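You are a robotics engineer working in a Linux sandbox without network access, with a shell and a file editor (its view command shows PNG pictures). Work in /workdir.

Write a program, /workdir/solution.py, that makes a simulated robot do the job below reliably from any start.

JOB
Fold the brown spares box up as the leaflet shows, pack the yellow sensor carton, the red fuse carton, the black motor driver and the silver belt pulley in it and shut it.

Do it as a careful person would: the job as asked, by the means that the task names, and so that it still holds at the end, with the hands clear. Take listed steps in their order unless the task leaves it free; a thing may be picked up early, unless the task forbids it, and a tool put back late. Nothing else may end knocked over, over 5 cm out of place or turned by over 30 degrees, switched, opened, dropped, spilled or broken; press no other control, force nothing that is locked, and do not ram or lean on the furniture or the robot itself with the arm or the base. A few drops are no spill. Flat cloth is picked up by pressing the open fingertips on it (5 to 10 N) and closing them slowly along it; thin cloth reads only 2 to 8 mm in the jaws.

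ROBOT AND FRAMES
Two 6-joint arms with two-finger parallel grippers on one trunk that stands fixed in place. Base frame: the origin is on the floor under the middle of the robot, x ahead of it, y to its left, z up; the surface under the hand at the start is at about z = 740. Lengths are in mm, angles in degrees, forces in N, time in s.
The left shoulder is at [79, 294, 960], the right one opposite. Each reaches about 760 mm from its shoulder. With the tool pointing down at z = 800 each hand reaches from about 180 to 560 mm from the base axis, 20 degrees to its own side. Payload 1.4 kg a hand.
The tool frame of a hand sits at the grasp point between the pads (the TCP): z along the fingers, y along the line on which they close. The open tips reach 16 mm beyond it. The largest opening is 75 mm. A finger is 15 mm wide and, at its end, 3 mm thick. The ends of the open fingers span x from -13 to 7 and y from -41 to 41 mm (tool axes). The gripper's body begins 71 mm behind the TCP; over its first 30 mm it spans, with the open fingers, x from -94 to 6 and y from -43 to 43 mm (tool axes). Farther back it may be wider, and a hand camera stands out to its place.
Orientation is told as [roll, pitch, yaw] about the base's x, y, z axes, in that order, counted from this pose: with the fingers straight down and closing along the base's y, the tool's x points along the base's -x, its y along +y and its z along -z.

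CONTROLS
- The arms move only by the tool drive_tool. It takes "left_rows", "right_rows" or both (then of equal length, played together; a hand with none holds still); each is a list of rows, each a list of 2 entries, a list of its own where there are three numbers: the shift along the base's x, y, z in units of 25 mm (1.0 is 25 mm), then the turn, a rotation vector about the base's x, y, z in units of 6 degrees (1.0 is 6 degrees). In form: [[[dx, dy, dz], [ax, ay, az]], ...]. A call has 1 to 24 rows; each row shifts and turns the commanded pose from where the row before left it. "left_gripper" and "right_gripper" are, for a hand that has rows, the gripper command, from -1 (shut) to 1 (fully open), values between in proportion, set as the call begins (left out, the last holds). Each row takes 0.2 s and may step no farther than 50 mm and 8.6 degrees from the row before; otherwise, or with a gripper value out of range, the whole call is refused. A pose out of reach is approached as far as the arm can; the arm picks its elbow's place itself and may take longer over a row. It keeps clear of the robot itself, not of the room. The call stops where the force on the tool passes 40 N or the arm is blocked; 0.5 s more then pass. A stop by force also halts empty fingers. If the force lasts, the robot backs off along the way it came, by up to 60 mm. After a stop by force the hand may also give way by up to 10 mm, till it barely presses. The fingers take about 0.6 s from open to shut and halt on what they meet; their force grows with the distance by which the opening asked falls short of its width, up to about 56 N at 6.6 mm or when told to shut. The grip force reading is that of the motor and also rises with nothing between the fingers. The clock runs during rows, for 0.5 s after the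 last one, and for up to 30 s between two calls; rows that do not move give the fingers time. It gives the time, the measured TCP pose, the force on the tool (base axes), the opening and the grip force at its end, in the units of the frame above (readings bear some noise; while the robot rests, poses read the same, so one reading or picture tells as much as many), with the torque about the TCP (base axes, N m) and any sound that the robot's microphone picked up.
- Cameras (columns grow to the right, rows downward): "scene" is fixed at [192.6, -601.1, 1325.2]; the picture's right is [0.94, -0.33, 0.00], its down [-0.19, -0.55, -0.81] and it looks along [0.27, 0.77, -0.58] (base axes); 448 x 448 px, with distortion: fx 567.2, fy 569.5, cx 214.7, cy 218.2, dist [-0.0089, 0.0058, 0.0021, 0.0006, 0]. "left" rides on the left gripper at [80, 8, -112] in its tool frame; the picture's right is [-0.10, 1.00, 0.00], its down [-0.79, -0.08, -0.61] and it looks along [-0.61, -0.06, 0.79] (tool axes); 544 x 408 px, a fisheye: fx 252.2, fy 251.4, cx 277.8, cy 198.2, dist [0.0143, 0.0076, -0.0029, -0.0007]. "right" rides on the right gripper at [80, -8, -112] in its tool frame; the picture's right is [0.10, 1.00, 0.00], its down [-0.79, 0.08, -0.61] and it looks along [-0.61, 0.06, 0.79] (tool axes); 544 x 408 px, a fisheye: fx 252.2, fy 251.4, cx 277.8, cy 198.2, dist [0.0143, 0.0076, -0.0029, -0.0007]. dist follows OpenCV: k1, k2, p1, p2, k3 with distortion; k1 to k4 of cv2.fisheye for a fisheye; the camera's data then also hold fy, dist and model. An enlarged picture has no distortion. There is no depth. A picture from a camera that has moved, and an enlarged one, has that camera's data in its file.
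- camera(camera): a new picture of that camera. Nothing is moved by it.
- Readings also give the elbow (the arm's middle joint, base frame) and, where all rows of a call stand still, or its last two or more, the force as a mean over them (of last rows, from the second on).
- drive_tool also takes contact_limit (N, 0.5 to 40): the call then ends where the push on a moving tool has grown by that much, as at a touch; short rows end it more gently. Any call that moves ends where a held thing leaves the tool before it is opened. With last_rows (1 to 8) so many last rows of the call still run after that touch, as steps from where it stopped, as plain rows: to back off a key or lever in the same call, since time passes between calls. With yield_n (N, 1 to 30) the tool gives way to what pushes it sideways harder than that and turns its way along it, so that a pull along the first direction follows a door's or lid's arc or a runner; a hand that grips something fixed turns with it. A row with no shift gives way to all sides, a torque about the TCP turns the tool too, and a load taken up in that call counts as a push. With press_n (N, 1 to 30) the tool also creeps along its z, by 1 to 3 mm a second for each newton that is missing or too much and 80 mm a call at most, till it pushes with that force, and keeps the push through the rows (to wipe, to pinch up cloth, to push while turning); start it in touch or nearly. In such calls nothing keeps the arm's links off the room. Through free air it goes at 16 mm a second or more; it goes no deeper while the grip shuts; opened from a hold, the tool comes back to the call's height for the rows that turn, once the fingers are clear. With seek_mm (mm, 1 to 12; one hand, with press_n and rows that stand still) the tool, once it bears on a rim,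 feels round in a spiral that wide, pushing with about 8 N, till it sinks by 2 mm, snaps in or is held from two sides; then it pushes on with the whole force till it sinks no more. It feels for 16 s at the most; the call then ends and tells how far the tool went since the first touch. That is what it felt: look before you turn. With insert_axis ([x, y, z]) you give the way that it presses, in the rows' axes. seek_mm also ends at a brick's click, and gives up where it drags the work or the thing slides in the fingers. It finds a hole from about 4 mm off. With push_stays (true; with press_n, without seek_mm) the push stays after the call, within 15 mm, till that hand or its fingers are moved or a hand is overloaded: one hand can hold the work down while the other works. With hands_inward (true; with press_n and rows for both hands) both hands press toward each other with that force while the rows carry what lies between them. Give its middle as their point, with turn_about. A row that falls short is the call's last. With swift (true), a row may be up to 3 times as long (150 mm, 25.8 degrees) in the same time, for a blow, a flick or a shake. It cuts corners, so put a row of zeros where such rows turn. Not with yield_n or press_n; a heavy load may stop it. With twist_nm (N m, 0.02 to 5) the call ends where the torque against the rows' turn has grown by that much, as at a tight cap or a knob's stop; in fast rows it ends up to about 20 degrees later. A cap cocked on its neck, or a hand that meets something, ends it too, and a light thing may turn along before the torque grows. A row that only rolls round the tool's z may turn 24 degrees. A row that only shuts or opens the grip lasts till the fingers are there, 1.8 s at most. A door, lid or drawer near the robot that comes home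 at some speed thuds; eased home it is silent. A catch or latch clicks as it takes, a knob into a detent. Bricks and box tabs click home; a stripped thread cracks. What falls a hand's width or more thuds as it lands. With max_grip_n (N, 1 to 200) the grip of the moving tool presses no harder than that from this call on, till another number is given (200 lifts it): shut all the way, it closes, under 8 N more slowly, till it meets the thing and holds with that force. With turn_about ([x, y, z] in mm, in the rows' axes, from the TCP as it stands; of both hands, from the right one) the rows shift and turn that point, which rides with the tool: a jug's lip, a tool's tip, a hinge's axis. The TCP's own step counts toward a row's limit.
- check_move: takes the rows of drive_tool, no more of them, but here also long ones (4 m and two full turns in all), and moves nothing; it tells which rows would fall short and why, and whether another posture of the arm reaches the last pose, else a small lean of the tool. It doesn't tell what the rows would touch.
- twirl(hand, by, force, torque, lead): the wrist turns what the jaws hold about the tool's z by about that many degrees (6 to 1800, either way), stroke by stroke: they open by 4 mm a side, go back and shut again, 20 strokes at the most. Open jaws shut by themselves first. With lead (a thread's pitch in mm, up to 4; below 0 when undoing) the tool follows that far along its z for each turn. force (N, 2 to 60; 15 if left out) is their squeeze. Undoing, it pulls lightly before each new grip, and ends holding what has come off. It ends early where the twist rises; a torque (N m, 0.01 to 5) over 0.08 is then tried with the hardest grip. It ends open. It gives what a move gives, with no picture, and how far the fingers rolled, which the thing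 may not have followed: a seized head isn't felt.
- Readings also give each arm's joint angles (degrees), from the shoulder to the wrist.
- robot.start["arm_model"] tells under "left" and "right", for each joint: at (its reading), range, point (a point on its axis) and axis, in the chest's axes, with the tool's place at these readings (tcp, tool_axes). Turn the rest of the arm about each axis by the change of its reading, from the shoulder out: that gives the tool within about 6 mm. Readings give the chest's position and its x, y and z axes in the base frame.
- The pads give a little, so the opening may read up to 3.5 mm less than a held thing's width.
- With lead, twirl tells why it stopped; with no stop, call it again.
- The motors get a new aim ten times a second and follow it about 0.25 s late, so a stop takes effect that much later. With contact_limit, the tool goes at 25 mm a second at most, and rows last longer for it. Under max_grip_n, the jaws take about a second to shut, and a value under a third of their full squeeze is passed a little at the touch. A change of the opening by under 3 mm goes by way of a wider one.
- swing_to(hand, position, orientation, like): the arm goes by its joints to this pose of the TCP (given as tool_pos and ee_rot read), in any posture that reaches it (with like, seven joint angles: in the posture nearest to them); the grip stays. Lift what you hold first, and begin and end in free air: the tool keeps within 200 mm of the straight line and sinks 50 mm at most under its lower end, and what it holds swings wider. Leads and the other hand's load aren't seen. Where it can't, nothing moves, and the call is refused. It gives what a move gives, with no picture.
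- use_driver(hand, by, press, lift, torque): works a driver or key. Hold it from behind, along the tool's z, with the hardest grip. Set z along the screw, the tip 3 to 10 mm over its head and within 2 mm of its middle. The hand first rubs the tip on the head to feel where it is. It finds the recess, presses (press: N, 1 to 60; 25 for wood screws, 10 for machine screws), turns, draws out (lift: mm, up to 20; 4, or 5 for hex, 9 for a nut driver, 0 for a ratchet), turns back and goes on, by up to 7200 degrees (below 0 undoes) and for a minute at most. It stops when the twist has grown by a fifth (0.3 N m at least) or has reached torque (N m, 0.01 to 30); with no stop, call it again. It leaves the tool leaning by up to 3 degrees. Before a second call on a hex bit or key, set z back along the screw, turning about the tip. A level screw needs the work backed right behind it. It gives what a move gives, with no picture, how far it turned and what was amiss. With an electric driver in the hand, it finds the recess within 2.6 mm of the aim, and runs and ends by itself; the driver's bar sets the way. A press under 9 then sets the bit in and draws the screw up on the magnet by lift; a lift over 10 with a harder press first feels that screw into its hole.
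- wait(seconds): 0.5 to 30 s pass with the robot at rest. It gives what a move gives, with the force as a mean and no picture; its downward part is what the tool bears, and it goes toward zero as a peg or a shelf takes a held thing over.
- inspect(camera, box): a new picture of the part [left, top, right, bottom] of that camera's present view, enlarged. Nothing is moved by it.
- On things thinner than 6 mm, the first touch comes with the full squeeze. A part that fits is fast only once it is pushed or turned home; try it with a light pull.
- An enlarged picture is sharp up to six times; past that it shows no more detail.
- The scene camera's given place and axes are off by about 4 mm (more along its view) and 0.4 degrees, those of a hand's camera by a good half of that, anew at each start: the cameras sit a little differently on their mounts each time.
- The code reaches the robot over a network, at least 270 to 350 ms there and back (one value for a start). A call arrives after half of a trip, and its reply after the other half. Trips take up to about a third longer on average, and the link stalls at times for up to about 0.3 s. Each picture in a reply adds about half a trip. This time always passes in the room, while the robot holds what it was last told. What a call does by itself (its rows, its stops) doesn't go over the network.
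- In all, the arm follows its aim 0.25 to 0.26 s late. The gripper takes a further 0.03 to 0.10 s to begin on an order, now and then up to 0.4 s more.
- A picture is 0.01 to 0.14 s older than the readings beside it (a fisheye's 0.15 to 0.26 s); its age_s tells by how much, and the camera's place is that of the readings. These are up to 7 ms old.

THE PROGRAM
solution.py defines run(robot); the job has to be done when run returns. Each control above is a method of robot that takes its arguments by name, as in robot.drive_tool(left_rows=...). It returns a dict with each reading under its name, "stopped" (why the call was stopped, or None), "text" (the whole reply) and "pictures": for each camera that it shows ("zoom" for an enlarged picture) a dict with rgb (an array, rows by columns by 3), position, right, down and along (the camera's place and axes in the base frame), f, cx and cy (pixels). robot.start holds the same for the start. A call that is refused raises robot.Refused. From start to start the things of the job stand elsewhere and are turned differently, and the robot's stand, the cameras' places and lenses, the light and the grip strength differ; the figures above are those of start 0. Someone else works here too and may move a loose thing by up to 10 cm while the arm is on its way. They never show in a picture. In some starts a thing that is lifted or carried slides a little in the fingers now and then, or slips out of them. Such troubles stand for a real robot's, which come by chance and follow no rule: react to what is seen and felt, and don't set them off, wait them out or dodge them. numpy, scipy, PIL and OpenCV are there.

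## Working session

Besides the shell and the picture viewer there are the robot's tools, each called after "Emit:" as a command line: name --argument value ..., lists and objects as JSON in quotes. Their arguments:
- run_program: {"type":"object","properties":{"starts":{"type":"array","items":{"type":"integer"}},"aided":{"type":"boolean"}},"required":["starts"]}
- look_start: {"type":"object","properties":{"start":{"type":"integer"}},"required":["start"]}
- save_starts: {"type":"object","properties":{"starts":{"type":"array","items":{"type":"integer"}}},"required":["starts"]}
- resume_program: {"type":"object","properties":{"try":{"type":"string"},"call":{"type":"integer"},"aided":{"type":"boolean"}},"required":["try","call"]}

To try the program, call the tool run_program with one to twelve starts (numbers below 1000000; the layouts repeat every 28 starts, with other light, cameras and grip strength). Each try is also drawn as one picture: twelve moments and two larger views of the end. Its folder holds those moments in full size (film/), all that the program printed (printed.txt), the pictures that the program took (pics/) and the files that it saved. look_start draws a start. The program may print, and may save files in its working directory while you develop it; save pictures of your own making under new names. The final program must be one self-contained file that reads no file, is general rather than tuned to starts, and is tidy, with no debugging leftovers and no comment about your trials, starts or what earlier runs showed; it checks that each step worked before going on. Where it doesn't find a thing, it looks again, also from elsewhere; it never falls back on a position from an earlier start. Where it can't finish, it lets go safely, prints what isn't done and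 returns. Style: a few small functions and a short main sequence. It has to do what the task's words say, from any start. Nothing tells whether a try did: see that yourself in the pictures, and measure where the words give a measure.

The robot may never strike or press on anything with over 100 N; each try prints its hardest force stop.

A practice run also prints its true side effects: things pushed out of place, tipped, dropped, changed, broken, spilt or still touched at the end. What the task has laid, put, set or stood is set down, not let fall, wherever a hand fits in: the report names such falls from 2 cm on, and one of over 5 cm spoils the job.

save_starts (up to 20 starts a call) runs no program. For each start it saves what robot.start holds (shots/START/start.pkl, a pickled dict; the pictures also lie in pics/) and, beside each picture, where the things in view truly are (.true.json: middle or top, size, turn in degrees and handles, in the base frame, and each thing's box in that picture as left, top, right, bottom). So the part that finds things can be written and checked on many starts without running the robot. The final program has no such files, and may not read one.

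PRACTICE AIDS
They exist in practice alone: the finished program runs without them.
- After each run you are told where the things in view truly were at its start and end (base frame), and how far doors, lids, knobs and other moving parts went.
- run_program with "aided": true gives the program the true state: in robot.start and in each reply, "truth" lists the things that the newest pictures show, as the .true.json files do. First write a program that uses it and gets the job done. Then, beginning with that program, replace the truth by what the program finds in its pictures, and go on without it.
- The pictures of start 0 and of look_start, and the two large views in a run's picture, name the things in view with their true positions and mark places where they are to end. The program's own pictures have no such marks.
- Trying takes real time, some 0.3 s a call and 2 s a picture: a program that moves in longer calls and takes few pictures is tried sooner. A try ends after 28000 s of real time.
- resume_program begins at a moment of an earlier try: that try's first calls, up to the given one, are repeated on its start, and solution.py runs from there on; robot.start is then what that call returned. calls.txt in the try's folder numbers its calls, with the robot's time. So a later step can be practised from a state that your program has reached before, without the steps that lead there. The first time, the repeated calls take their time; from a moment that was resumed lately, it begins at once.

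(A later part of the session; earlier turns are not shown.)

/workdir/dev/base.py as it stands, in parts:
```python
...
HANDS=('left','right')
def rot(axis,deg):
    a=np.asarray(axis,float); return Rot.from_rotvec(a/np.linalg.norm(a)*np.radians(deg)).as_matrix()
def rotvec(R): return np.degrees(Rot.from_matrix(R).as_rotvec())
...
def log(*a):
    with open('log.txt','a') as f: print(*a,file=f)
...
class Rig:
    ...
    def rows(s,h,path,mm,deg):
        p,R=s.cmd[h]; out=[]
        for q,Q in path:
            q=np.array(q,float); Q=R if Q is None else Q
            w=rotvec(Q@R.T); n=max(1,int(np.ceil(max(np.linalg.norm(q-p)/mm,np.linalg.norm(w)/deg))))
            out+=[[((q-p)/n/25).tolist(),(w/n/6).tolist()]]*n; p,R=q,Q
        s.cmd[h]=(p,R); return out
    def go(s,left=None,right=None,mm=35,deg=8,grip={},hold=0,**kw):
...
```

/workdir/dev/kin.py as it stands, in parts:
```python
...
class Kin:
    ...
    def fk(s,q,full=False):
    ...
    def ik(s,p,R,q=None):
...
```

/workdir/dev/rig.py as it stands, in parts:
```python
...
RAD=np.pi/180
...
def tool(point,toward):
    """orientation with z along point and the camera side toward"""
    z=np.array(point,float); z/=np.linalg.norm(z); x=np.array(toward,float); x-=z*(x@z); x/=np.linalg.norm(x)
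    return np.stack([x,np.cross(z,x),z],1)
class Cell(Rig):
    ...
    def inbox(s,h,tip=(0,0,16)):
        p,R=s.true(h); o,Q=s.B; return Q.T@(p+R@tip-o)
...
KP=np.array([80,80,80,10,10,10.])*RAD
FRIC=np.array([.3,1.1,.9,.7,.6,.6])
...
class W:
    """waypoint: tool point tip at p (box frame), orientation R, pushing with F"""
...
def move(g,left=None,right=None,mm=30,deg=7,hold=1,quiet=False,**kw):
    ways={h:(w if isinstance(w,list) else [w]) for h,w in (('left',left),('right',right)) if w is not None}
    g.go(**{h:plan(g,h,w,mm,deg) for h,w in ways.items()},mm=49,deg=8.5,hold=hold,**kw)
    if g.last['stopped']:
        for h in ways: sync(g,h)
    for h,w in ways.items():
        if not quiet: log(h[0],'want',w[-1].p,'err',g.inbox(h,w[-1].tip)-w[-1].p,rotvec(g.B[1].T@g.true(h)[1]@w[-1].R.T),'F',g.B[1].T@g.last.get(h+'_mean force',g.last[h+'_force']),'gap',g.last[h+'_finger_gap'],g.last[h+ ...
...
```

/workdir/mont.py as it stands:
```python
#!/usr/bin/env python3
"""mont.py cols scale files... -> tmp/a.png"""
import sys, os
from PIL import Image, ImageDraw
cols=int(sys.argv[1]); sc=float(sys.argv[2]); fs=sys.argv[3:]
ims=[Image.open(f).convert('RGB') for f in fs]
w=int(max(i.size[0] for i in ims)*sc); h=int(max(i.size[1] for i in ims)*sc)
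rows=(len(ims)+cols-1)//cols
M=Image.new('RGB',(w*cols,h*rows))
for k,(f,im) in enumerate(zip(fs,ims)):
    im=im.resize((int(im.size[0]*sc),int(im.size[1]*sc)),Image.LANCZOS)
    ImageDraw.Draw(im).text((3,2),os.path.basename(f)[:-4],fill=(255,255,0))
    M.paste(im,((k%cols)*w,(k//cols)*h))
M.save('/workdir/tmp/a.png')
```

```bash
cd /workdir; cat > tmp/lag.py <<'EOF'
import sys; sys.path.insert(0,'dev')
from rig import *
import glob
d=pickle.load(open(glob.glob(f'runs/{sys.argv[1]}*/shots.pkl')[0],'rb'))
K={h:Kin(pickle.load(open('shots/8/start.pkl','rb'))['arm_model'][h]) for h in HANDS}
np.set_printoptions(precision=1)
Q=rot([0,0,1],13)
for h,cmd,rd,q,F,T in d['rec']:
    if h!='left': continue
    q=np.array(q)[J]; qr=K[h].ik(*rd,q)[0]; qc=K[h].ik(*cmd,q)[0]; p,R,Jm,_=K[h].fk(q,True)
    tip=np.array([0,20,15.5]); tip[1]*=np.sign((Q.T@R)[0,1]); Jt=Jm[:3]+np.cross(Jm[3:].T,R@tip).T*RAD
    A=(Q.T@Jt).T/RAD/1000/KP[:,None]/FRIC[:,None]; f=np.linalg.lstsq(A,(qc-qr)/FRIC,rcond=None)[0]
    print('lag',qc-qr,'F',f,'res',(qc-qr)-A@f*FRIC)
EOF
python3 tmp/lag.py 017;  python3 tmp/lag.py 015
```

```text
lag [ 0.2  1.2  0.2 -0.6  0.3  0.5] F [ 0.1  0.3 -1.8] res [ 0.3  0.7 -0.  -0.1  0.3  0.6]
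lag [ 0.8 -1.5  1.1  4.2 -2.7  1.4] F [-3.6 -1.2  3.5] res [ 0.  -0.9  1.  -0.2  0.   0.5]
lag [ 1.1 -1.3  1.1  5.4 -3.4  1.7] F [-4.7 -1.5  4.5] res [ 0.1 -0.5  0.8 -0.2  0.1  0.6]
lag [ 0.9 -1.2  1.3  5.5 -4.1  1.7] F [-5.1 -1.4  3. ] res [-0.1 -0.9  0.8 -0.2 -0.1  0.5]
lag [-0.2  1.3 -0.4  3.1 -1.9 -0.2] F [-2.7  0.6 -2.2] res [-0.4  0.4 -1.3  0.3 -0.5 -0.8]
lag [-0.2  1.5 -0.3  1.6 -0.9 -0.1] F [-1.5  0.8 -2.7] res [-0.2  0.5 -1.   0.2 -0.2 -0.4]
lag [-0.5  1.3 -1.1 -0.4  0.5 -0.8] F [ 0.6  0.8 -2.2] res [-0.2  0.7 -1.4  0.3 -0.2 -0.6]
lag [ 0.9 -0.9  1.3  3.5 -3.6  1.2] F [-3.8 -1.6  1.6] res [ 0.  -0.8  0.9 -0.2  0.   0.4]
lag [ 1.1 -0.6  1.5  3.7 -3.8  1.4] F [-4.2 -1.7  1.4] res [ 0.2 -0.6  1.  -0.2  0.2  0.6]
lag [ 1.8 -0.9  4.1  0.7 -4.   1.9] F [-3.7 -2.3 -2.9] res [ 0.8 -1.8  3.4 -0.6  0.8  1.6]
lag [ 0.3  0.1  3.1 -3.2 -0.9  0.2] F [-0.8  0.3 -8.1] res [ 0.2 -1.9  2.1 -0.3  0.2  0.7]
lag [ 0.1 -0.1  3.9 -4.4  0.4 -0.5] F [ 1.8  0.2 -7.3] res [ 0.4 -2.   3.3 -0.3  0.4  0.2]
lag [ 1.9 -0.9  4.8 -2.3 -3.4  1.6] F [-2.5 -2.5 -5.5] res [ 1.1 -2.2  4.1 -0.7  1.   1.7]
lag [ 2.4 -0.5  6.3 -5.5 -3.   1.9] F [-1.6 -2.8 -9.7] res [ 1.6 -2.7  5.4 -1.   1.5  2.6]
lag [-0.3  0.8  0.5 -0.5 -0.5 -0.3] F [ 0.7 -0.2 -4.4] res [-0.3 -0.1 -0.1  0.1 -0.3 -0.2]
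lag [ 0.2  0.9 -0.9  0.7  0.7  0.4] F [-0.1  0.2  1.5] res [ 0.3  1.3 -0.7 -0.   0.3  0.3]
lag [ 0.3  1.1 -1.1 -0.3  0.1  0.3] F [ 0.1 -0.4  0.7] res [ 0.2  1.4 -0.9 -0.   0.3  0.3]
lag [ 0.4  2.1  0.6 -1.4 -0.4  0.2] F [ 0.  -0.1 -4.5] res [ 0.4  0.8  0.1 -0.1  0.4  0.4]
lag [ 1.9  1.1  2.9 12.4 -6.8  2.7] F [-10.6  -0.9   0.1] res [ 0.1 -0.2  0.6 -0.1  0.2  0.3]
lag [ 1.8 -0.2  2.3 15.  -6.5  2.8] F [-11.5  -0.7   5. ] res [ 0.  -0.3  0.4 -0.   0.  -0.1]
lag [ 1.9 -0.2  2.1 15.6 -6.5  3. ] F [-11.8  -0.7   5.7] res [ 0.1 -0.1  0.4 -0.   0.1  0. ]
lag [ 2.  -0.7  2.6 15.3 -6.6  3.1] F [-11.8  -1.    5.8] res [ 0.1 -0.4  0.9 -0.1  0.2  0.2]
lag [ 0.   0.2  0.1  2.  -1.6  0.7] F [-1.9 -0.2  0.1] res [-0.3  0.  -0.3 -0.1 -0.2  0.3]
lag [-0.4  1.2 -0.8 -0.8  0.7 -0.4] F [ 0.7  0.8 -2.1] res [-0.1  0.7 -1.   0.1 -0.1 -0.2]
```

```bash
cd /workdir; cat > solution.py <<'EOF'
import sys; sys.path.insert(0,'/workdir/dev')
from rig import *
G=lambda gap: gap/37.5-1
def ls(g): return [x['now'] for x in g.last['truth'] if x['name'].endswith('left side')][0]
def trial(g,R,T,f,follow=0,top=30,down=3,step=2.5):
    g.move(left=[W([141,10,12],R,T),W([141,10,0],R,T,mm=5,F=[0,0,-down]),W([134.5,10,0],R,T,F=[-f-down*.8,0,-down],n=4)],hold=1)
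    for a in np.arange(step,top+1,step):
        c,n=np.cos(a*RAD),np.sin(a*RAD); t=.5+a/50
        g.move(left=W([84+50.5*c,10,50.5*n+4],rot([0,1,0],-a*follow)@R,T,F=[-f*c-t*n,0,-f*n+t*c],n=1),hold=0,quiet=True)
        p=g.inbox('left',T); b=ls(g); log(a,b,'tip',p,'drift %.1f'%(p[2]-50.5*np.sin(b*RAD)),g.last['left_finger_force'])
        if p[0]<115: break
    g.move(left=[W(p+[0,0,15],R,T),W([145,10,55],R,T)],quiet=True)
    log('TRIAL rest',ls(g)); return ls(g)>1
def run(robot):
    g=Cell(robot,'/workdir/runs/015_start8/s0.pkl')
    R=tool([-np.sin(10*RAD),0,-np.cos(10*RAD)],[0,1,0]); T=(0,np.sign(R[0,1])*20,15.5)
    if trial(g,R,T,4): return
    if trial(g,R,T,10): return
EOF
```

```text
(no output)
```

Emit:
resume_program --try "015_start8" --call 9 --aided true

```text
start 8: the program ran to its end; ended at 42 s after 22 calls; force stops 0; side effects: spares box is still touched; spares box right side is still touched; picture: runs/022_start8/film.png
truly, at the start (base frame, mm): brown spares box middle [341.0, 157.0, 741.0], turned -167.0 degrees; yellow sensor carton middle [568.0, 211.0, 750.0], turned 4.0 degrees; brown spares box inside top [341.0, 155.0, 743.0], turned -167.0 degrees; red fuse carton middle [578.0, -61.0, 750.0], turned -129.0 degrees; black motor driver middle [530.0, -191.0, 749.0], turned 4.0 degrees; silver belt pulley middle [590.0, 90.0, 750.0], turned -145.0 degrees; yellow plug middle [253.0, -421.0, 746.0], turned -90.0 degrees; yellow plug middle [253.0, -461.0, 746.0], turned -90.0 degrees; yellow plug middle [253.0, -381.0, 746.0], turned -90.0 degrees; yellow plug middle [253.0, -341.0, 746.0], turned -90.0 degrees; brown spares box right side middle [234.0, 133.0, 741.0], turned to -0.0 degrees (shut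 90.0, open 0.0); yellow lead middle [410.0, -422.0, 743.0]; yellow lead middle [410.0, -462.0, 743.0]; yellow lead middle [410.0, -382.0, 743.0]; brown spares box front wall middle [318.0, 257.0, 741.0], turned to -0.0 degrees (shut 90.0, open 0.0); brown spares box right front ear middle [211.0, 233.0, 741.0], turned to -0.0 degrees (shut 90.0, open 0.0)
truly, at the end (base frame, mm): brown spares box middle [338.0, 158.0, 741.0], turned -167.0 degrees; yellow sensor carton middle [568.0, 211.0, 750.0], turned 4.0 degrees; brown spares box inside top [338.0, 156.0, 743.0], turned -167.0 degrees; red fuse carton middle [578.0, -61.0, 750.0], turned -129.0 degrees; black motor driver middle [530.0, -191.0, 749.0], turned 4.0 degrees; silver belt pulley middle [590.0, 90.0, 750.0], turned -145.0 degrees; brown spares box right side middle [231.0, 133.0, 741.0], turned to -0.0 degrees (shut 90.0, open 0.0); brown spares box left side middle [445.0, 182.0, 742.0], turned to 0.0 degrees (shut 90.0, open 0.0); brown spares box right back ear middle [254.0, 34.0, 742.0], turned to 0.3 degrees (shut 90.0, open 0.0); brown spares box back wall middle [361.0, 58.0, 741.0], turned to 0.1 degrees (shut 90.0, open 0.0); brown spares box left front ear middle [421.0, 282.0, 742.0], turned to -0.0 degrees (shut 90.0, open 0.0); brown spares box left back ear middle [467.0, 83.0, 742.0], turned to 0.0 degrees (shut 90.0, open 0.0); brown spares box right front ear middle [208.0, 233.0, 742.0], turned to 0.1 degrees (shut 90.0, open 0.0); brown spares box front wall middle [315.0, 257.0, 742.0], turned to -0.0 degrees (shut 90.0, open 0.0); brown spares box right lid wing middle [287.0, -62.0, 742.0], turned to 0.0 degrees (shut 90.0, open 0.0); brown spares box wall top middle [308.0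, 285.0, 742.0], turned to -0.0 degrees (shut 90.0, open 0.0)
truly, parts that move: brown spares box right side turns from 90 (shut) to 0 (open) degrees: -0 at the start, -0.1 to -0 on the way, -0 at the end; brown spares box front wall turns from 90 (shut) to 0 (open) degrees: -0 at the start, -0 to -0 on the way, -0 at the end; brown spares box right front ear turns from 90 (shut) to 0 (open) degrees: -0 at the start, -0 to 0.1 on the way, 0.1 at the end; brown spares box left side turns from 90 (shut) to 0 (open) degrees: 0 at the start, 0 to 13.3 on the way, 0 at the end; brown spares box right back ear turns from 90 (shut) to 0 (open) degrees: 0.1 at the start, 0.1 to 0.3 on the way, 0.3 at the end; brown spares box left front ear turns from 90 (shut) to 0 (open) degrees: -0 at the start, -0 to -0 on the way, -0 at the end; brown spares box back wall turns from 90 (shut) to 0 (open) degrees: 0.1 at the start, 0.1 to 0.1 on the way, 0.1 at the end; brown spares box left back ear turns from 90 (shut) to 0 (open) degrees: 0 at the start, 0 to 0 on the way, 0 at the end
```

```bash
cd /workdir; ./lg | cut -c1-200
```

```text
/workdir/runs/022_start8
l want [134.5 10. 0.] err [2.4 -1.2 -0.3] [-0.4 -0.7 0.2] F [10. -1.7 2.1] gap 40.6 3.4
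2.5 0.0 tip [135.7 9. 0.1] drift 0.1 2.0
5.0 1.4 tip [135.7 9. 1.4] drift 0.1 2.5
7.5 2.2 tip [135.7 9.2 2.1] drift 0.2 2.5
10.0 4.3 tip [135.7 8.8 4.] drift 0.2 2.4
12.5 6.4 tip [135.5 8.9 6.1] drift 0.4 2.2
15.0 0.4 tip [104.3 17.8 13.] drift 12.7 0.0
TRIAL rest 0.4
l want [134.5 10. 0.] err [3.3 0.7 -1.] [-0.1 -0.9 0.1] F [16.2 -1.9 2.7] gap 41.0 6.0
2.5 0.4 tip [138.5 9.8 0.] drift -0.3 5.7
5.0 1.0 tip [138.3 9.9 1.1] drift 0.2 5.3
7.5 2.6 tip [138.1 10. 2.3] drift 0.0 5.6
10.0 2.9 tip [137.8 10.1 2.7] drift 0.2 5.6
12.5 7.0 tip [137.6 10. 6.4] drift 0.3 5.4
15.0 7.1 tip [137.3 10.1 6.5] drift 0.3 5.3
17.5 9.8 tip [135.8 10.9 8.7] drift 0.1 5.9
20.0 9.8 tip [135.6 10.9 8.8] drift 0.2 5.4
22.5 9.9 tip [135.4 11. 9.] drift 0.3 5.7
25.0 10.0 tip [135.2 11.1 9.1] drift 0.4 5.6
27.5 13.3 tip [134.4 11.7 12.] drift 0.4 5.5
30.0 13.3 tip [134.1 11.8 12.2] drift 0.6 5.2
TRIAL rest 0.0
```

```bash
cd /workdir; cat > solution.py <<'EOF'
import sys; sys.path.insert(0,'/workdir/dev')
from rig import *
def ls(g): return [x['now'] for x in g.last['truth'] if x['name'].endswith('left side')][0]
def run(robot):
    g=Cell(robot,'/workdir/runs/015_start8/s3.pkl')
    R=tool([-np.sin(10*RAD),0,-np.cos(10*RAD)],[0,1,0]); T=(0,np.sign(R[0,1])*20,15.5)
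    g.move(left=[W([145,10,25],R,T),W([141,10,1],R,T,mm=8)])
    def st(u,z,F):
        g.move(left=W([u,10,z],R,T,F=F,n=3),quiet=True); p=g.inbox('left',T); b=ls(g); log(u,z,F,b,'tip',p,'d %.1f'%(50.5*np.sin(b*RAD)-p[2]))
    for f in (2,4): st(133,1,[-f,0,0])
    for z in (10,18,26,32):
        u=84+np.sqrt(50.5**2-(z+6)**2)
        st(u,z,[-3,0,1]); st(u,z-8,[-3,0,0]); st(u,z-16,[-3,0,0])
EOF
```

```text
(no output)
```

Emit:
resume_program --try "015_start8" --call 19 --aided true

```text
start 8: the program ran to its end; ended at 52 s after 15 calls; force stops 0; side effects: spares box is still touched; spares box right side is still touched; spares box left side is still touched; picture: runs/023_start8/film.png
truly, at the start (base frame, mm): brown spares box middle [341.0, 157.0, 741.0], turned -167.0 degrees; yellow sensor carton middle [568.0, 211.0, 750.0], turned 4.0 degrees; brown spares box inside top [341.0, 155.0, 743.0], turned -167.0 degrees; red fuse carton middle [578.0, -61.0, 750.0], turned -129.0 degrees; black motor driver middle [530.0, -191.0, 749.0], turned 4.0 degrees; silver belt pulley middle [590.0, 90.0, 750.0], turned -145.0 degrees; yellow plug middle [253.0, -421.0, 746.0], turned -90.0 degrees; yellow plug middle [253.0, -461.0, 746.0], turned -90.0 degrees; yellow plug middle [253.0, -381.0, 746.0], turned -90.0 degrees; yellow plug middle [253.0, -341.0, 746.0], turned -90.0 degrees; brown spares box right side middle [234.0, 133.0, 741.0], turned to -0.0 degrees (shut 90.0, open 0.0); yellow lead middle [410.0, -422.0, 743.0]; yellow lead middle [410.0, -462.0, 743.0]; yellow lead middle [410.0, -382.0, 743.0]; brown spares box front wall middle [318.0, 257.0, 741.0], turned to -0.0 degrees (shut 90.0, open 0.0); brown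 spares box right front ear middle [211.0, 233.0, 741.0], turned to -0.0 degrees (shut 90.0, open 0.0)
truly, at the end (base frame, mm): brown spares box middle [339.0, 157.0, 741.0], turned -167.0 degrees; yellow sensor carton middle [568.0, 211.0, 750.0], turned 4.0 degrees; brown spares box inside top [339.0, 156.0, 743.0], turned -167.0 degrees; red fuse carton middle [578.0, -61.0, 750.0], turned -129.0 degrees; black motor driver middle [530.0, -191.0, 749.0], turned 4.0 degrees; silver belt pulley middle [590.0, 90.0, 750.0], turned -145.0 degrees; brown spares box left side middle [441.0, 181.0, 756.0], turned to 34.4 degrees (shut 90.0, open 0.0); brown spares box right side middle [232.0, 133.0, 741.0], turned to -0.0 degrees (shut 90.0, open 0.0); brown spares box right back ear middle [255.0, 34.0, 742.0], turned to 0.3 degrees (shut 90.0, open 0.0); brown spares box left front ear middle [418.0, 281.0, 756.0], turned to -0.0 degrees (shut 90.0, open 0.0); brown spares box left back ear middle [464.0, 82.0, 756.0], turned to 0.0 degrees (shut 90.0, open 0.0); brown spares box back wall middle [362.0, 58.0, 741.0], turned to 0.1 degrees (shut 90.0, open 0.0); brown spares box right front ear middle [209.0, 233.0, 742.0], turned to 0.1 degrees (shut 90.0, open 0.0); brown spares box front wall middle [316.0, 257.0, 742.0], turned to -0.0 degrees (shut 90.0, open 0.0); brown spares box wall top middle [310.0, 285.0, 742.0], turned to -0.0 degrees (shut 90.0, open 0.0); brown spares box right lid wing middle [287.0, -62.0, 742.0], turned to 0.0 degrees (shut 90.0, open 0.0)
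truly, parts that move: brown spares box right side turns from 90 (shut) to 0 (open) degrees: -0 at the start, -0 to -0 on the way, -0 at the end; brown spares box front wall turns from 90 (shut) to 0 (open) degrees: -0 at the start, -0 to -0 on the way, -0 at the end; brown spares box right front ear turns from 90 (shut) to 0 (open) degrees: -0 at the start, -0 to 0.1 on the way, 0.1 at the end; brown spares box left side turns from 90 (shut) to 0 (open) degrees: 9.7 at the start, 9.7 to 42.4 on the way, 34.4 at the end; brown spares box right back ear turns from 90 (shut) to 0 (open) degrees: 0.2 at the start, 0.2 to 0.3 on the way, 0.3 at the end; brown spares box left front ear turns from 90 (shut) to 0 (open) degrees: -0 at the start, -0 to -0 on the way, -0 at the end; brown spares box back wall turns from 90 (shut) to 0 (open) degrees: 0.1 at the start, 0.1 to 0.1 on the way, 0.1 at the end; brown spares box left back ear turns from 90 (shut) to 0 (open) degrees: 0 at the start, 0 to 0 on the way, 0 at the end
```

```bash
cd /workdir; ./lg | cut -c1-200
```

```text
/workdir/runs/023_start8
l want [141. 10. 1.] err [-1.6 -0.4 0.3] [-0.2 0.1 -0.3] F [-0.6 0.2 1.2] gap 39.8 0.1
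133 1 [-2, 0, 0] 9.7 tip [131.5 10.5 -0.4] d 8.9
133 1 [-4, 0, 0] 9.7 tip [132.6 10.3 -0.3] d 8.8
131.8983298247444 10 [-3, 0, 1] 15.2 tip [130.9 10.4 4.6] d 8.7
131.8983298247444 2 [-3, 0, 0] 15.3 tip [130.6 10.5 3.7] d 9.7
131.8983298247444 -6 [-3, 0, 0] 9.7 tip [131.4 10.5 -1.4] d 9.9
128.43253312607777 18 [-3, 0, 1] 23.7 tip [128.5 10.5 11.8] d 8.5
128.43253312607777 10 [-3, 0, 0] 21.8 tip [128.7 10.5 9.3] d 9.4
128.43253312607777 2 [-3, 0, 0] 14.7 tip [130.3 10.5 3.] d 9.8
123.06724971123512 26 [-3, 0, 1] 31.4 tip [125.3 10.3 18.] d 8.3
123.06724971123512 18 [-3, 0, 0] 29.6 tip [125.7 10.4 15.6] d 9.4
123.06724971123512 10 [-3, 0, 0] 24.7 tip [127.5 10.4 11.4] d 9.7
117.26033673912518 32 [-3, 0, 1] 42.4 tip [119.4 10.2 26.3] d 7.7
117.26033673912518 24 [-3, 0, 0] 40.0 tip [120.5 10.4 23.2] d 9.3
117.26033673912518 16 [-3, 0, 0] 34.5 tip [123.5 10.4 19.1] d 9.5
025_right 
```

```bash
cd /workdir; cat > solution.py <<'EOF'
import sys; sys.path.insert(0,'/workdir/dev')
from rig import *
G=lambda gap: gap/37.5-1
def ls(g): return [x['now'] for x in g.last['truth'] if x['name'].endswith('left side')][0]
def trial(g,name,R,T,gap,f=2.5,down=3):
    g.move(left=[W([143,10,40],R,T),W([143,10,12],R,T),W([141,10,0],R,T,mm=5,F=[0,0,-down]),W([134.5,10,0],R,T,F=[-f-down*.8,0,-down],n=4)],hold=1,grip={'left':G(gap)})
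    out=[]
    for a in np.arange(2.5,20,2.5):
        c,n=np.cos(a*RAD),np.sin(a*RAD); t=.5+a/50
        g.move(left=W([84+50.5*c,10,50.5*n+4],R,T,F=[-f*c-t*n,0,-f*n+t*c],n=1),hold=0,quiet=True)
        p=g.inbox('left',T); b=ls(g); out.append('%.1f/%.1f'%(b,p[2]-50.5*np.sin(b*RAD)))
        if p[0]<125 or b>10.5: break
    g.move(left=[W(p+[8,0,0],R,T),W(p+[8,0,15],R,T),W([145,10,40],R,T)],quiet=True)
    log('TRIAL',name,*out,'rest',ls(g))
def run(robot):
    g=Cell(robot,'/workdir/runs/015_start8/s0.pkl')
    sc=lambda phi,cam=[0,1,0]: tool([-np.sin(phi*RAD),0,-np.cos(phi*RAD)],cam)
    s=np.sign(sc(10)[0,1])
    g.move(left=W([143,10,20],sc(10),(0,s*20,15.5)))
    trial(g,'inner5',sc(5),(0,s*30,15.5),60)
    trial(g,'inner18',sc(18),(0,s*20,15.5),40)
    trial(g,'corner+',rot([1,0,0],20)@sc(6),(6*np.sign((rot([1,0,0],20)@sc(6))[2,0])*-1,s*20,15.5),40)
    trial(g,'corner-',rot([1,0,0],-20)@sc(6),(6*np.sign((rot([1,0,0],-20)@sc(6))[2,0])*-1,s*20,15.5),40)
    trial(g,'outer0',sc(0),(0,-s*2.3,15.5),0)
    trial(g,'outer12',sc(12),(0,-s*2.3,15.5),0)
    trial(g,'edge0',sc(0,[-1,0,0]),(6.6,0,15.5),0)
    trial(g,'edge-8',sc(-8,[-1,0,0]),(6.6,0,15.5),0)
EOF
```

```text
(no output)
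```

Emit:
resume_program --try "015_start8" --call 9 --aided true

```text
start 8: the program ran to its end; ended at 98 s after 57 calls; force stops 0; side effects: spares box is still touched; spares box right side is still touched; picture: runs/024_start8/film.png
truly, at the start (base frame, mm): brown spares box middle [341.0, 157.0, 741.0], turned -167.0 degrees; yellow sensor carton middle [568.0, 211.0, 750.0], turned 4.0 degrees; brown spares box inside top [341.0, 155.0, 743.0], turned -167.0 degrees; red fuse carton middle [578.0, -61.0, 750.0], turned -129.0 degrees; black motor driver middle [530.0, -191.0, 749.0], turned 4.0 degrees; silver belt pulley middle [590.0, 90.0, 750.0], turned -145.0 degrees; yellow plug middle [253.0, -421.0, 746.0], turned -90.0 degrees; yellow plug middle [253.0, -461.0, 746.0], turned -90.0 degrees; yellow plug middle [253.0, -381.0, 746.0], turned -90.0 degrees; yellow plug middle [253.0, -341.0, 746.0], turned -90.0 degrees; brown spares box right side middle [234.0, 133.0, 741.0], turned to -0.0 degrees (shut 90.0, open 0.0); yellow lead middle [410.0, -422.0, 743.0]; yellow lead middle [410.0, -462.0, 743.0]; yellow lead middle [410.0, -382.0, 743.0]; brown spares box front wall middle [318.0, 257.0, 741.0], turned to -0.0 degrees (shut 90.0, open 0.0); brown spares box right front ear middle [211.0, 233.0, 741.0], turned to -0.0 degrees (shut 90.0, open 0.0)
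truly, at the end (base frame, mm): brown spares box middle [340.0, 157.0, 741.0], turned -167.0 degrees; yellow sensor carton middle [568.0, 211.0, 750.0], turned 4.0 degrees; brown spares box inside top [341.0, 156.0, 743.0], turned -167.0 degrees; red fuse carton middle [578.0, -61.0, 750.0], turned -129.0 degrees; black motor driver middle [530.0, -191.0, 749.0], turned 4.0 degrees; silver belt pulley middle [590.0, 90.0, 750.0], turned -145.0 degrees; brown spares box right side middle [233.0, 133.0, 741.0], turned to -0.1 degrees (shut 90.0, open 0.0); brown spares box left side middle [447.0, 181.0, 742.0], turned to -0.0 degrees (shut 90.0, open 0.0); brown spares box right back ear middle [256.0, 34.0, 742.0], turned to 0.4 degrees (shut 90.0, open 0.0); brown spares box back wall middle [363.0, 57.0, 741.0], turned to 0.1 degrees (shut 90.0, open 0.0); brown spares box left front ear middle [425.0, 281.0, 742.0], turned to 0.0 degrees (shut 90.0, open 0.0); brown spares box left back ear middle [469.0, 82.0, 742.0], turned to 0.1 degrees (shut 90.0, open 0.0); brown spares box right front ear middle [211.0, 233.0, 742.0], turned to 0.1 degrees (shut 90.0, open 0.0); brown spares box front wall middle [318.0, 257.0, 742.0], turned to -0.0 degrees (shut 90.0, open 0.0); brown spares box right lid wing middle [288.0, -62.0, 742.0], turned to 0.0 degrees (shut 90.0, open 0.0); brown spares box wall top middle [312.0, 285.0, 742.0], turned to -0.0 degrees (shut 90.0, open 0.0)
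truly, parts that move: brown spares box right side turns from 90 (shut) to 0 (open) degrees: -0 at the start, -0.1 to -0 on the way, -0.1 at the end; brown spares box front wall turns from 90 (shut) to 0 (open) degrees: -0 at the start, -0 to -0 on the way, -0 at the end; brown spares box right front ear turns from 90 (shut) to 0 (open) degrees: -0 at the start, -0 to 0.1 on the way, 0.1 at the end; brown spares box left side turns from 90 (shut) to 0 (open) degrees: 0 at the start, -0.1 to 9.3 on the way, -0 at the end; brown spares box right back ear turns from 90 (shut) to 0 (open) degrees: 0.1 at the start, 0.1 to 0.4 on the way, 0.4 at the end; brown spares box left front ear turns from 90 (shut) to 0 (open) degrees: -0 at the start, -0 to 0.1 on the way, 0 at the end; brown spares box back wall turns from 90 (shut) to 0 (open) degrees: 0.1 at the start, 0.1 to 0.1 on the way, 0.1 at the end; brown spares box left back ear turns from 90 (shut) to 0 (open) degrees: 0 at the start, 0 to 0.1 on the way, 0.1 at the end
```

```bash
cd /workdir; ./lg | cut -c1-200
```

```text
/workdir/runs/024_start8
l want [143. 10. 20.] err [-1. 0.6 -2.3] [0.4 0.1 0.3] F [0.5 -0.9 -2.2] gap 40.1 0.1
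l want [134.5 10. 0.] err [1.6 1.7 -0.] [-0. -0.2 0.3] F [8.6 -0.9 2.6] gap 60.4 1.8
TRIAL inner5 0.6/-0.2 2.0/-0.4 4.5/-0.0 5.9/-0.0 0.3/9.3 rest 0.3
l want [134.5 10. 0.] err [2.2 -1.2 0.2] [-0.5 -0.5 0.] F [9.8 -3.4 2.2] gap 40.3 2.3
TRIAL inner18 0.4/-0.2 0.5/0.0 2.1/-0.2 0.9/8.6 rest 0.9
l want [134.5 10. 0.] err [1.9 -1.2 -0.7] [-0.2 -0.5 0.1] F [8.1 -2.6 2.5] gap 40.1 2.1
TRIAL corner+ 1.1/-1.6 3.9/-1.6 4.6/-1.4 7.0/-1.2 7.6/-1.4 7.9/-1.3 9.3/-0.9 rest 0.1
l want [134.5 10. 0.] err [-0.3 3.3 3.] [0.5 -0.4 0.4] F [8.8 -0.8 3.2] gap 40.4 2.1
TRIAL corner- -0.0/3.4 rest -0.0
l want [134.5 10. 0.] err [1.7 -0.2 -0.3] [-0.1 -0.4 0.2] F [8.7 -1.7 2.] gap 0.0 45.1
TRIAL outer0 1.6/-0.4 5.1/-0.5 5.2/-0.3 6.6/-0.3 7.8/-0.3 8.2/1.1 -0.0/12.2 rest -0.0
l want [134.5 10. 0.] err [4.2 -2.4 0.1] [-0.6 -0.7 0.2] F [9.3 -2.3 4.1] gap 0.0 45.3
TRIAL outer12 0.0/0.1 0.2/0.2 2.8/0.3 1.2/7.5 rest 1.2
l want [134.5 10. 0.] err [1.7 -0.5 -0.1] [-0.3 -0.7 0.2] F [9.9 -0.8 2.7] gap 0.0 44.5
TRIAL edge0 2.2/-1.1 4.3/-0.8 4.4/-0.6 5.4/0.8 0.4/10.3 rest 0.4
l want [134.5 10. 0.] err [1.6 2.7 0.1] [0.1 -0.1 0.6] F [9.9 -1. 1.6] gap 0.0 45.4
TRIAL edge-8 1.2/-0.3 1.7/-0.3 3.6/-0.2 6.0/-0.2 7.8/-0.0 9.0/0.1 -0.0/12.1 rest -0.0
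```

```bash
cd /workdir; ./mont.py 3 1.35 shots/{0,2,4,5,7,12}/pics/*scene.png; ls shots/0/pics
```

```text
000_left.json
000_left.png
000_left.true.json
000_right.json
000_right.png
000_right.true.json
000_scene.json
000_scene.png
000_scene.true.json
```

View /workdir/tmp/a.png

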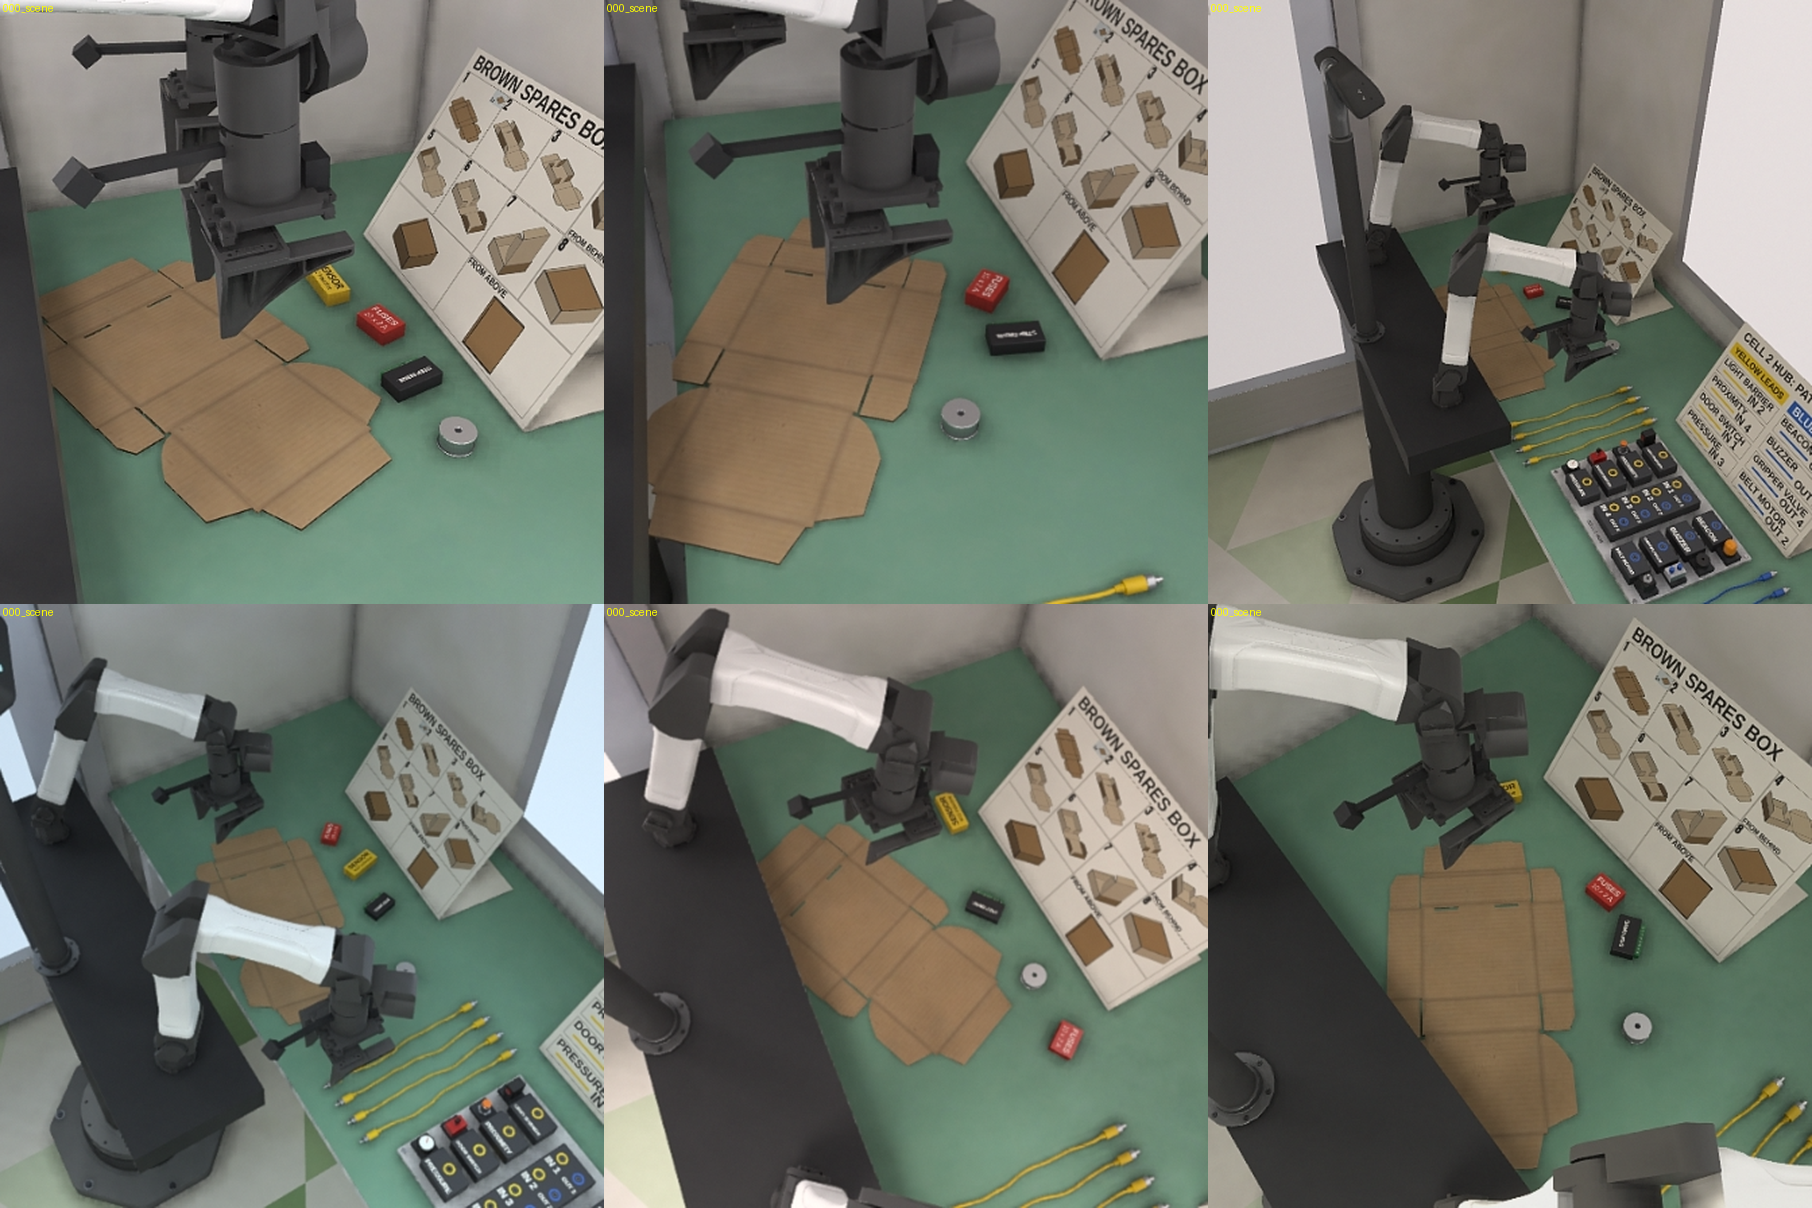

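```bash
cd /workdir; cat > solution.py <<'EOF'
import sys; sys.path.insert(0,'/workdir/dev')
from rig import *
def run(robot):
    g=Cell(robot); rng=np.random.default_rng(1); out=[]
    D=tool([0,0,-1],[-1,0,0])
    g.go(left=[([300,200,900],D)],right=[([300,-200,900],D)],grip={'left':-1,'right':-1},hold=2)
    def ok(h,p,R):
        q,e,m=g.K[h].ik(np.array(p),R); return e<.1 and m>4
    def ro():
        a=rng.uniform(0,360); return rot([np.cos(a*RAD),np.sin(a*RAD),0],rng.uniform(0,40))
    t0=time.time()
    while len(out)<700 and time.time()-t0<420:
        c=np.array([rng.uniform(260,500),rng.uniform(-180,180),770]); a=rng.uniform(-10,190)*RAD; d=np.array([np.cos(a),np.sin(a),0])
        P={}; rows={}
        for h,s in (('left',1),('right',-1)):
            for _ in range(10):
                sh=np.array([60,300*s]); az=np.degrees(np.arctan2(*(c[:2]-sh)[::-1])); yaw=az+rng.uniform(-110,110); T=ro()
                R=T@rot([0,0,1],yaw)@D; z=[0,0,rng.uniform(-15,40)]; p0=c+z+s*d*130+[0,s*50,0]; p1=c+z+s*d*5
                if p0[0]>220 and ok(h,p0,R) and ok(h,p1,R): break
            else: break
            p,Q=g.cmd[h]; r=[]
            for q,S in ((p,rot([0,0,1],yaw/2)@D),(p0+[0,s*60,40],rot([0,0,1],yaw*.9)@D),(p0,R),(p1,R)):
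                r.append([((q-p)/25).tolist(),(rotvec(S@Q.T)/6).tolist()]); p,Q=q,S
            P[h]=(p0,p1,R); rows[h+'_rows']=r
        if len(P)<2: continue
        try: r=robot.check_move(**rows); out.append((P,r['text']))
        except robot.Refused as e: log(e)
    pickle.dump((out,robot.start['arm_model']),open('coll.pkl','wb')); log(len(out),time.time()-t0)
EOF
```

```text
(no output)
```

Emit:
run_program --starts '[9]' --aided true

```text
start 9: the program ran to its end; ended at 175 s after 458 calls; force stops 0; side effects: none; picture: runs/025_start9/film.png
truly, at the start (base frame, mm): brown spares box middle [354.0, 124.0, 741.0], turned 170.0 degrees; yellow sensor carton middle [570.0, 225.0, 750.0], turned 67.0 degrees; brown spares box inside top [354.0, 123.0, 743.0], turned 170.0 degrees; red fuse carton middle [559.0, 81.0, 750.0], turned -37.0 degrees; black motor driver middle [539.0, -68.0, 749.0], turned -92.0 degrees; silver belt pulley middle [473.0, -204.0, 750.0], turned 125.0 degrees; yellow lead middle [410.0, -462.0, 743.0]; yellow plug middle [253.0, -461.0, 746.0], turned -90.0 degrees; yellow lead middle [410.0, -422.0, 743.0]; yellow plug middle [253.0, -421.0, 746.0], turned -90.0 degrees; yellow lead middle [410.0, -382.0, 743.0]; brown spares box right side middle [246.0, 143.0, 741.0], turned to -0.0 degrees (shut 90.0, open 0.0); yellow plug middle [253.0, -381.0, 746.0], turned -90.0 degrees; brown spares box right front ear middle [263.0, 244.0, 741.0], turned to -0.0 degrees (shut 90.0, open 0.0); brown spares box front wall middle [371.0, 225.0, 741.0], turned to -0.0 degrees (shut 90.0, open 0.0); yellow lead middle [410.0, -342.0, 743.0]
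truly, at the end (base frame, mm): brown spares box middle [354.0, 124.0, 741.0], turned 170.0 degrees; yellow sensor carton middle [570.0, 225.0, 750.0], turned 67.0 degrees; brown spares box inside top [354.0, 123.0, 743.0], turned 170.0 degrees; red fuse carton middle [559.0, 81.0, 750.0], turned -37.0 degrees; black motor driver middle [539.0, -68.0, 749.0], turned -92.0 degrees; silver belt pulley middle [473.0, -204.0, 750.0], turned 125.0 degrees; brown spares box lid flap middle [306.0, -163.0, 741.0], turned to 0.0 degrees (shut 90.0, open 0.0); brown spares box right front ear middle [263.0, 244.0, 741.0], turned to -0.0 degrees (shut 90.0, open 0.0); brown spares box right side middle [246.0, 143.0, 741.0], turned to -0.0 degrees (shut 90.0, open 0.0); brown spares box front wall middle [371.0, 225.0, 741.0], turned to -0.0 degrees (shut 90.0, open 0.0); brown spares box wall top middle [376.0, 254.0, 741.0], turned to -0.0 degrees (shut 90.0, open 0.0); brown spares box inner wall middle [381.0, 282.0, 741.0], turned to -0.0 degrees (shut 90.0, open 0.0); brown spares box lid middle [321.0, -72.0, 741.0], turned to 0.0 degrees (shut 90.0, open 0.0); yellow plug middle [253.0, -341.0, 746.0], turned -90.0 degrees; brown spares box right lid wing middle [223.0, -59.0, 741.0], turned to 0.0 degrees (shut 90.0, open 0.0); brown spares box left lid wing middle [418.0, -92.0, 741.0], turned to 0.0 degrees (shut 90.0, open 0.0)
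truly, parts that move: brown spares box right side turns from 90 (shut) to 0 (open) degrees: -0 at the start, -0 to -0 on the way, -0 at the end; brown spares box right front ear turns from 90 (shut) to 0 (open) degrees: -0 at the start, -0 to -0 on the way, -0 at the end; brown spares box front wall turns from 90 (shut) to 0 (open) degrees: -0 at the start, -0 to -0 on the way, -0 at the end; brown spares box lid flap turns from 90 (shut) to 0 (open) degrees: 0 at the start, 0 to 0 on the way, 0 at the end; brown spares box wall top turns from 90 (shut) to 0 (open) degrees: -0 at the start, -0 to -0 on the way, -0 at the end; brown spares box inner wall turns from 90 (shut) to 0 (open) degrees: -0 at the start, -0 to -0 on the way, -0 at the end; brown spares box lid turns from 90 (shut) to 0 (open) degrees: 0 at the start, 0 to 0 on the way, 0 at the end; brown spares box right lid wing turns from 90 (shut) to 0 (open) degrees: 0 at the start, 0 to 0 on the way, 0 at the end
```

```bash
cd /workdir; ./lg | tail -3| cut -c1-200; python3 -c "
import pickle,glob
o,m=pickle.load(open(glob.glob('runs/025*/coll.pkl')[0],'rb'))
for P,t in o[:6]: print(t[:700]); print('--')
"
```

```text
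/workdir/runs/025_start9
457 420.11887311935425
000_left 000_right 000_scene 
right hand would fall short: row 3 (row 3: the arm would meet the robot's body; short by 39.0 mm and 18.0 degrees; no clear posture reaches the last pose from here; it does with the tool turned by [14.0, -5.0, -1.0] degrees about the base axes)
--
left hand would fall short: row 2, 3, 4 (row 2: joint 4 at its end (1 is at the shoulder); short by 34.0 mm and 1.0 degrees; another posture of the arm reaches the last pose)
right hand would fall short: row 4 (row 4: the arm would meet the other arm; short by 27.0 mm and 0.0 degrees; no clear posture reaches the last pose from here; it does with the tool turned by [11.0, -8.0, 6.0] degrees about the base axes)
--
left hand would fall short: row 2, 3 (row 2: joint 4 at its end (1 is at the shoulder); short by 81.0 mm and 2.0 degrees; another posture of the arm reaches the last pose)
--
left hand would fall short: row 4 (row 4: the arm would meet the other arm; short by 113.0 mm and 0.0 degrees; another posture of the arm reaches the last pose)
right hand would fall short: row 4 (row 4: the arm would meet the other arm; short by 110.0 mm and 0.0 degrees; another posture of the arm reaches the last pose)
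--
left hand would fall short: row 2, 3 (row 2: joint 4 at its end (1 is at the shoulder); short by 65.0 mm and 0.0 degrees; another posture of the arm reaches the last pose)
--
left hand would fall short: row 4 (row 4: the arm would meet the other arm; short by 35.0 mm and 0.0 degrees; another posture of the arm reaches the last pose)
right hand would fall short: row 4 (row 4: the arm would meet the other arm; short by 33.0 mm and 0.0 degrees; another posture of the arm reaches the last pose)
--
```

```bash
cd /workdir; cat > tmp/fitcoll.py <<'EOF'
import sys,re,glob; sys.path.insert(0,'dev')
from rig import *
from collections import Counter
o,m=pickle.load(open(glob.glob('runs/025*/coll.pkl')[0],'rb'))
K={h:Kin(m[h]) for h in HANDS}
def frames(h,p,R):
    q=K[h].ik(p,R)[0]; p,R,Jm,pt=K[h].fk(q,True); ax=Jm[3:].T
    def fr(o,x,y): x=x-y*(x@y); x=x/np.linalg.norm(x); return o,np.stack([x,y,np.cross(x,y)],1)
    c=p+R@[-44,0,-166.6]
    return [(p,R*[1,1 if h=='left' else -1,1]),fr(c,ax[4],ax[3]),fr(pt[3],pt[3]-pt[2],ax[3]),fr(pt[2],pt[2]-pt[1],ax[3])]
data=[];body=[];cnt=Counter()
for P,t in o:
    s={}
    for l in t.split('\n'):
        k=re.match(r'(left|right) hand would fall short: row ([\d, ]+) \(row (\d): (.*?); short by ([\d.]+) mm and ([\d.]+)',l)
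        if k: s[k[1]]=(int(k[3]),k[4],float(k[5]),k[2]); cnt[k[3],k[4][:30]]+=1
    if any(v[0]<4 and '4' in v[3] or v[0]==4 and 'other arm' not in v[1] for v in s.values()): continue
    s={h:v for h,v in s.items() if v[0]==4}; F={}
    for h in HANDS:
        p0,p1,R=P[h]; d=(p0-p1)/np.linalg.norm(p0-p1); F[h]=frames(h,p1+d*(s[h][2] if h in s else 0),R)
    data.append((F,len(s),[v[2] for v in s.values()]))
print(cnt,Counter(d[1] for d in data))
S0=np.array([(0,0,0,9,7),(0,-8,0,-12,13),(0,-20,0,-36,20),(0,-15,22,-72,23),(0,-15,-22,-72,23),(0,-72,22,-72,23),(0,-72,-22,-72,23),(0,-44,0,-110,33),(0,-44,0,-150,33),(0,-44,0,-180,30),(0,86,8,-120,20),(0,50,5,-118,10),(0,15,3,-118,10),(0,-84,0,-105,15),
 (1,55,0,0,36),(1,45,0,45,32),(1,0,0,60,38),(2,0,0,0,42),(2,-60,0,15,40),(2,-120,0,30,40),(2,-180,0,45,40),(2,-240,0,30,48),(3,0,0,0,45),(3,-70,0,0,40),(3,-140,0,0,40)],float)
L=S0[:,0].astype(int)
O={h:np.array([[F[h][l][0] for l in L] for F,_,_ in data]) for h in HANDS}; Q={h:np.array([[F[h][l][1] for l in L] for F,_,_ in data]) for h in HANDS}
n=np.array([d[1] for d in data])
def clear(S):
    c={h:O[h]+np.einsum('nkij,kj->nki',Q[h],S[:,:3]) for h in HANDS}
    d=np.linalg.norm(c['left'][:,:,None]-c['right'][:,None],axis=-1)-S[:,3][:,None]-S[:,3][None]
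    return d.reshape(len(d),-1)
def res(x):
    d=clear(S0[:,1:]+x[:-1].reshape(-1,4)).min(1)-x[-1]
    return np.r_[np.where(n==2,d,np.minimum(d,0))/3,x[:-1]/7]
d=clear(S0[:,1:]).min(1); print([np.percentile(d[n==k],[5,25,50,75,95]) for k in (0,1,2)])
r=least_squares(res,np.zeros(S0[:,1:].size+1),loss='soft_l1',max_nfev=40); S=S0[:,1:]+r.x[:-1].reshape(-1,4)
D=clear(S); d=D.min(1)-r.x[-1]; print('margin',r.x[-1],[np.percentile(d[n==k],[2,10,50,90,98]) for k in (0,1,2)])
a=D[n==2].argmin(1); use=np.bincount(np.r_[a//len(S),a%len(S)],minlength=len(S))
for l,s,u in zip(L,S,use): print(l,s.round(),u)
EOF
python3 tmp/fitcoll.py
```

```text
Counter({('4', 'the arm would meet the other a'): 592, ('2', 'joint 4 at its end (1 is at th'): 91, ('3', "the arm would meet the robot's"): 48, ('4', "the arm would meet the robot's"): 4, ('2', "the arm can't take that pose f"): 3, ('3', 'the arm would meet the other a'): 2, ('2', "the arm would meet the robot's"): 1, ('2', 'joint 6 at its end (1 is at th'): 1}) Counter({2: 251, 0: 81, 1: 10})
[array([-52.8, -40. , -23.9, -10. ,  -1.2]), array([-40. , -22. , -11.4,  -8. ,  -5.3]), array([-28.3, -15.7,   0.7,  16.7,  43.8])]
margin -27.810479042048478 [array([-10.4,  -5.8,   0.9,  10.3,  17.1]), array([-4.6, -4.2,  5.1, 16.1, 16.6]), array([-12.4,  -7.8,   0.4,  10.1,  22.6])]
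0 [-0.  0.  9.  7.] 0
0 [ -8.  -1. -12.  12.] 0
0 [-26.   8. -33.  21.] 3
0 [ -3.  36. -86.  22.] 15
0 [-21. -48. -78.  24.] 46
0 [-91.  50. -76.  28.] 56
0 [-96. -43. -80.  25.] 51
0 [ -43.  -23. -112.   20.] 20
0 [ -66.   14. -139.   24.] 19
0 [ -35.  -13. -183.   27.] 20
0 [ 105.    2. -120.   29.] 30
0 [ 51.   1. -93.  26.] 24
0 [  16.  -21. -139.   21.] 15
0 [-129.   -3. -120.   28.] 53
1 [102. -23.  -8.  24.] 35
1 [53. -8. 54. 21.] 3
1 [-13.  -3.  37.  29.] 11
2 [ 85. -12.  35.  35.] 86
2 [-60. -53.   5.  27.] 9
2 [-119.    1.   24.   38.] 4
2 [-181.    2.   47.   38.] 0
2 [-240.   -0.   30.   48.] 0
3 [ -4.   0. -24.  72.] 2
3 [-70.   0.   0.  40.] 0
3 [-140.    0.    0.   40.] 0
```

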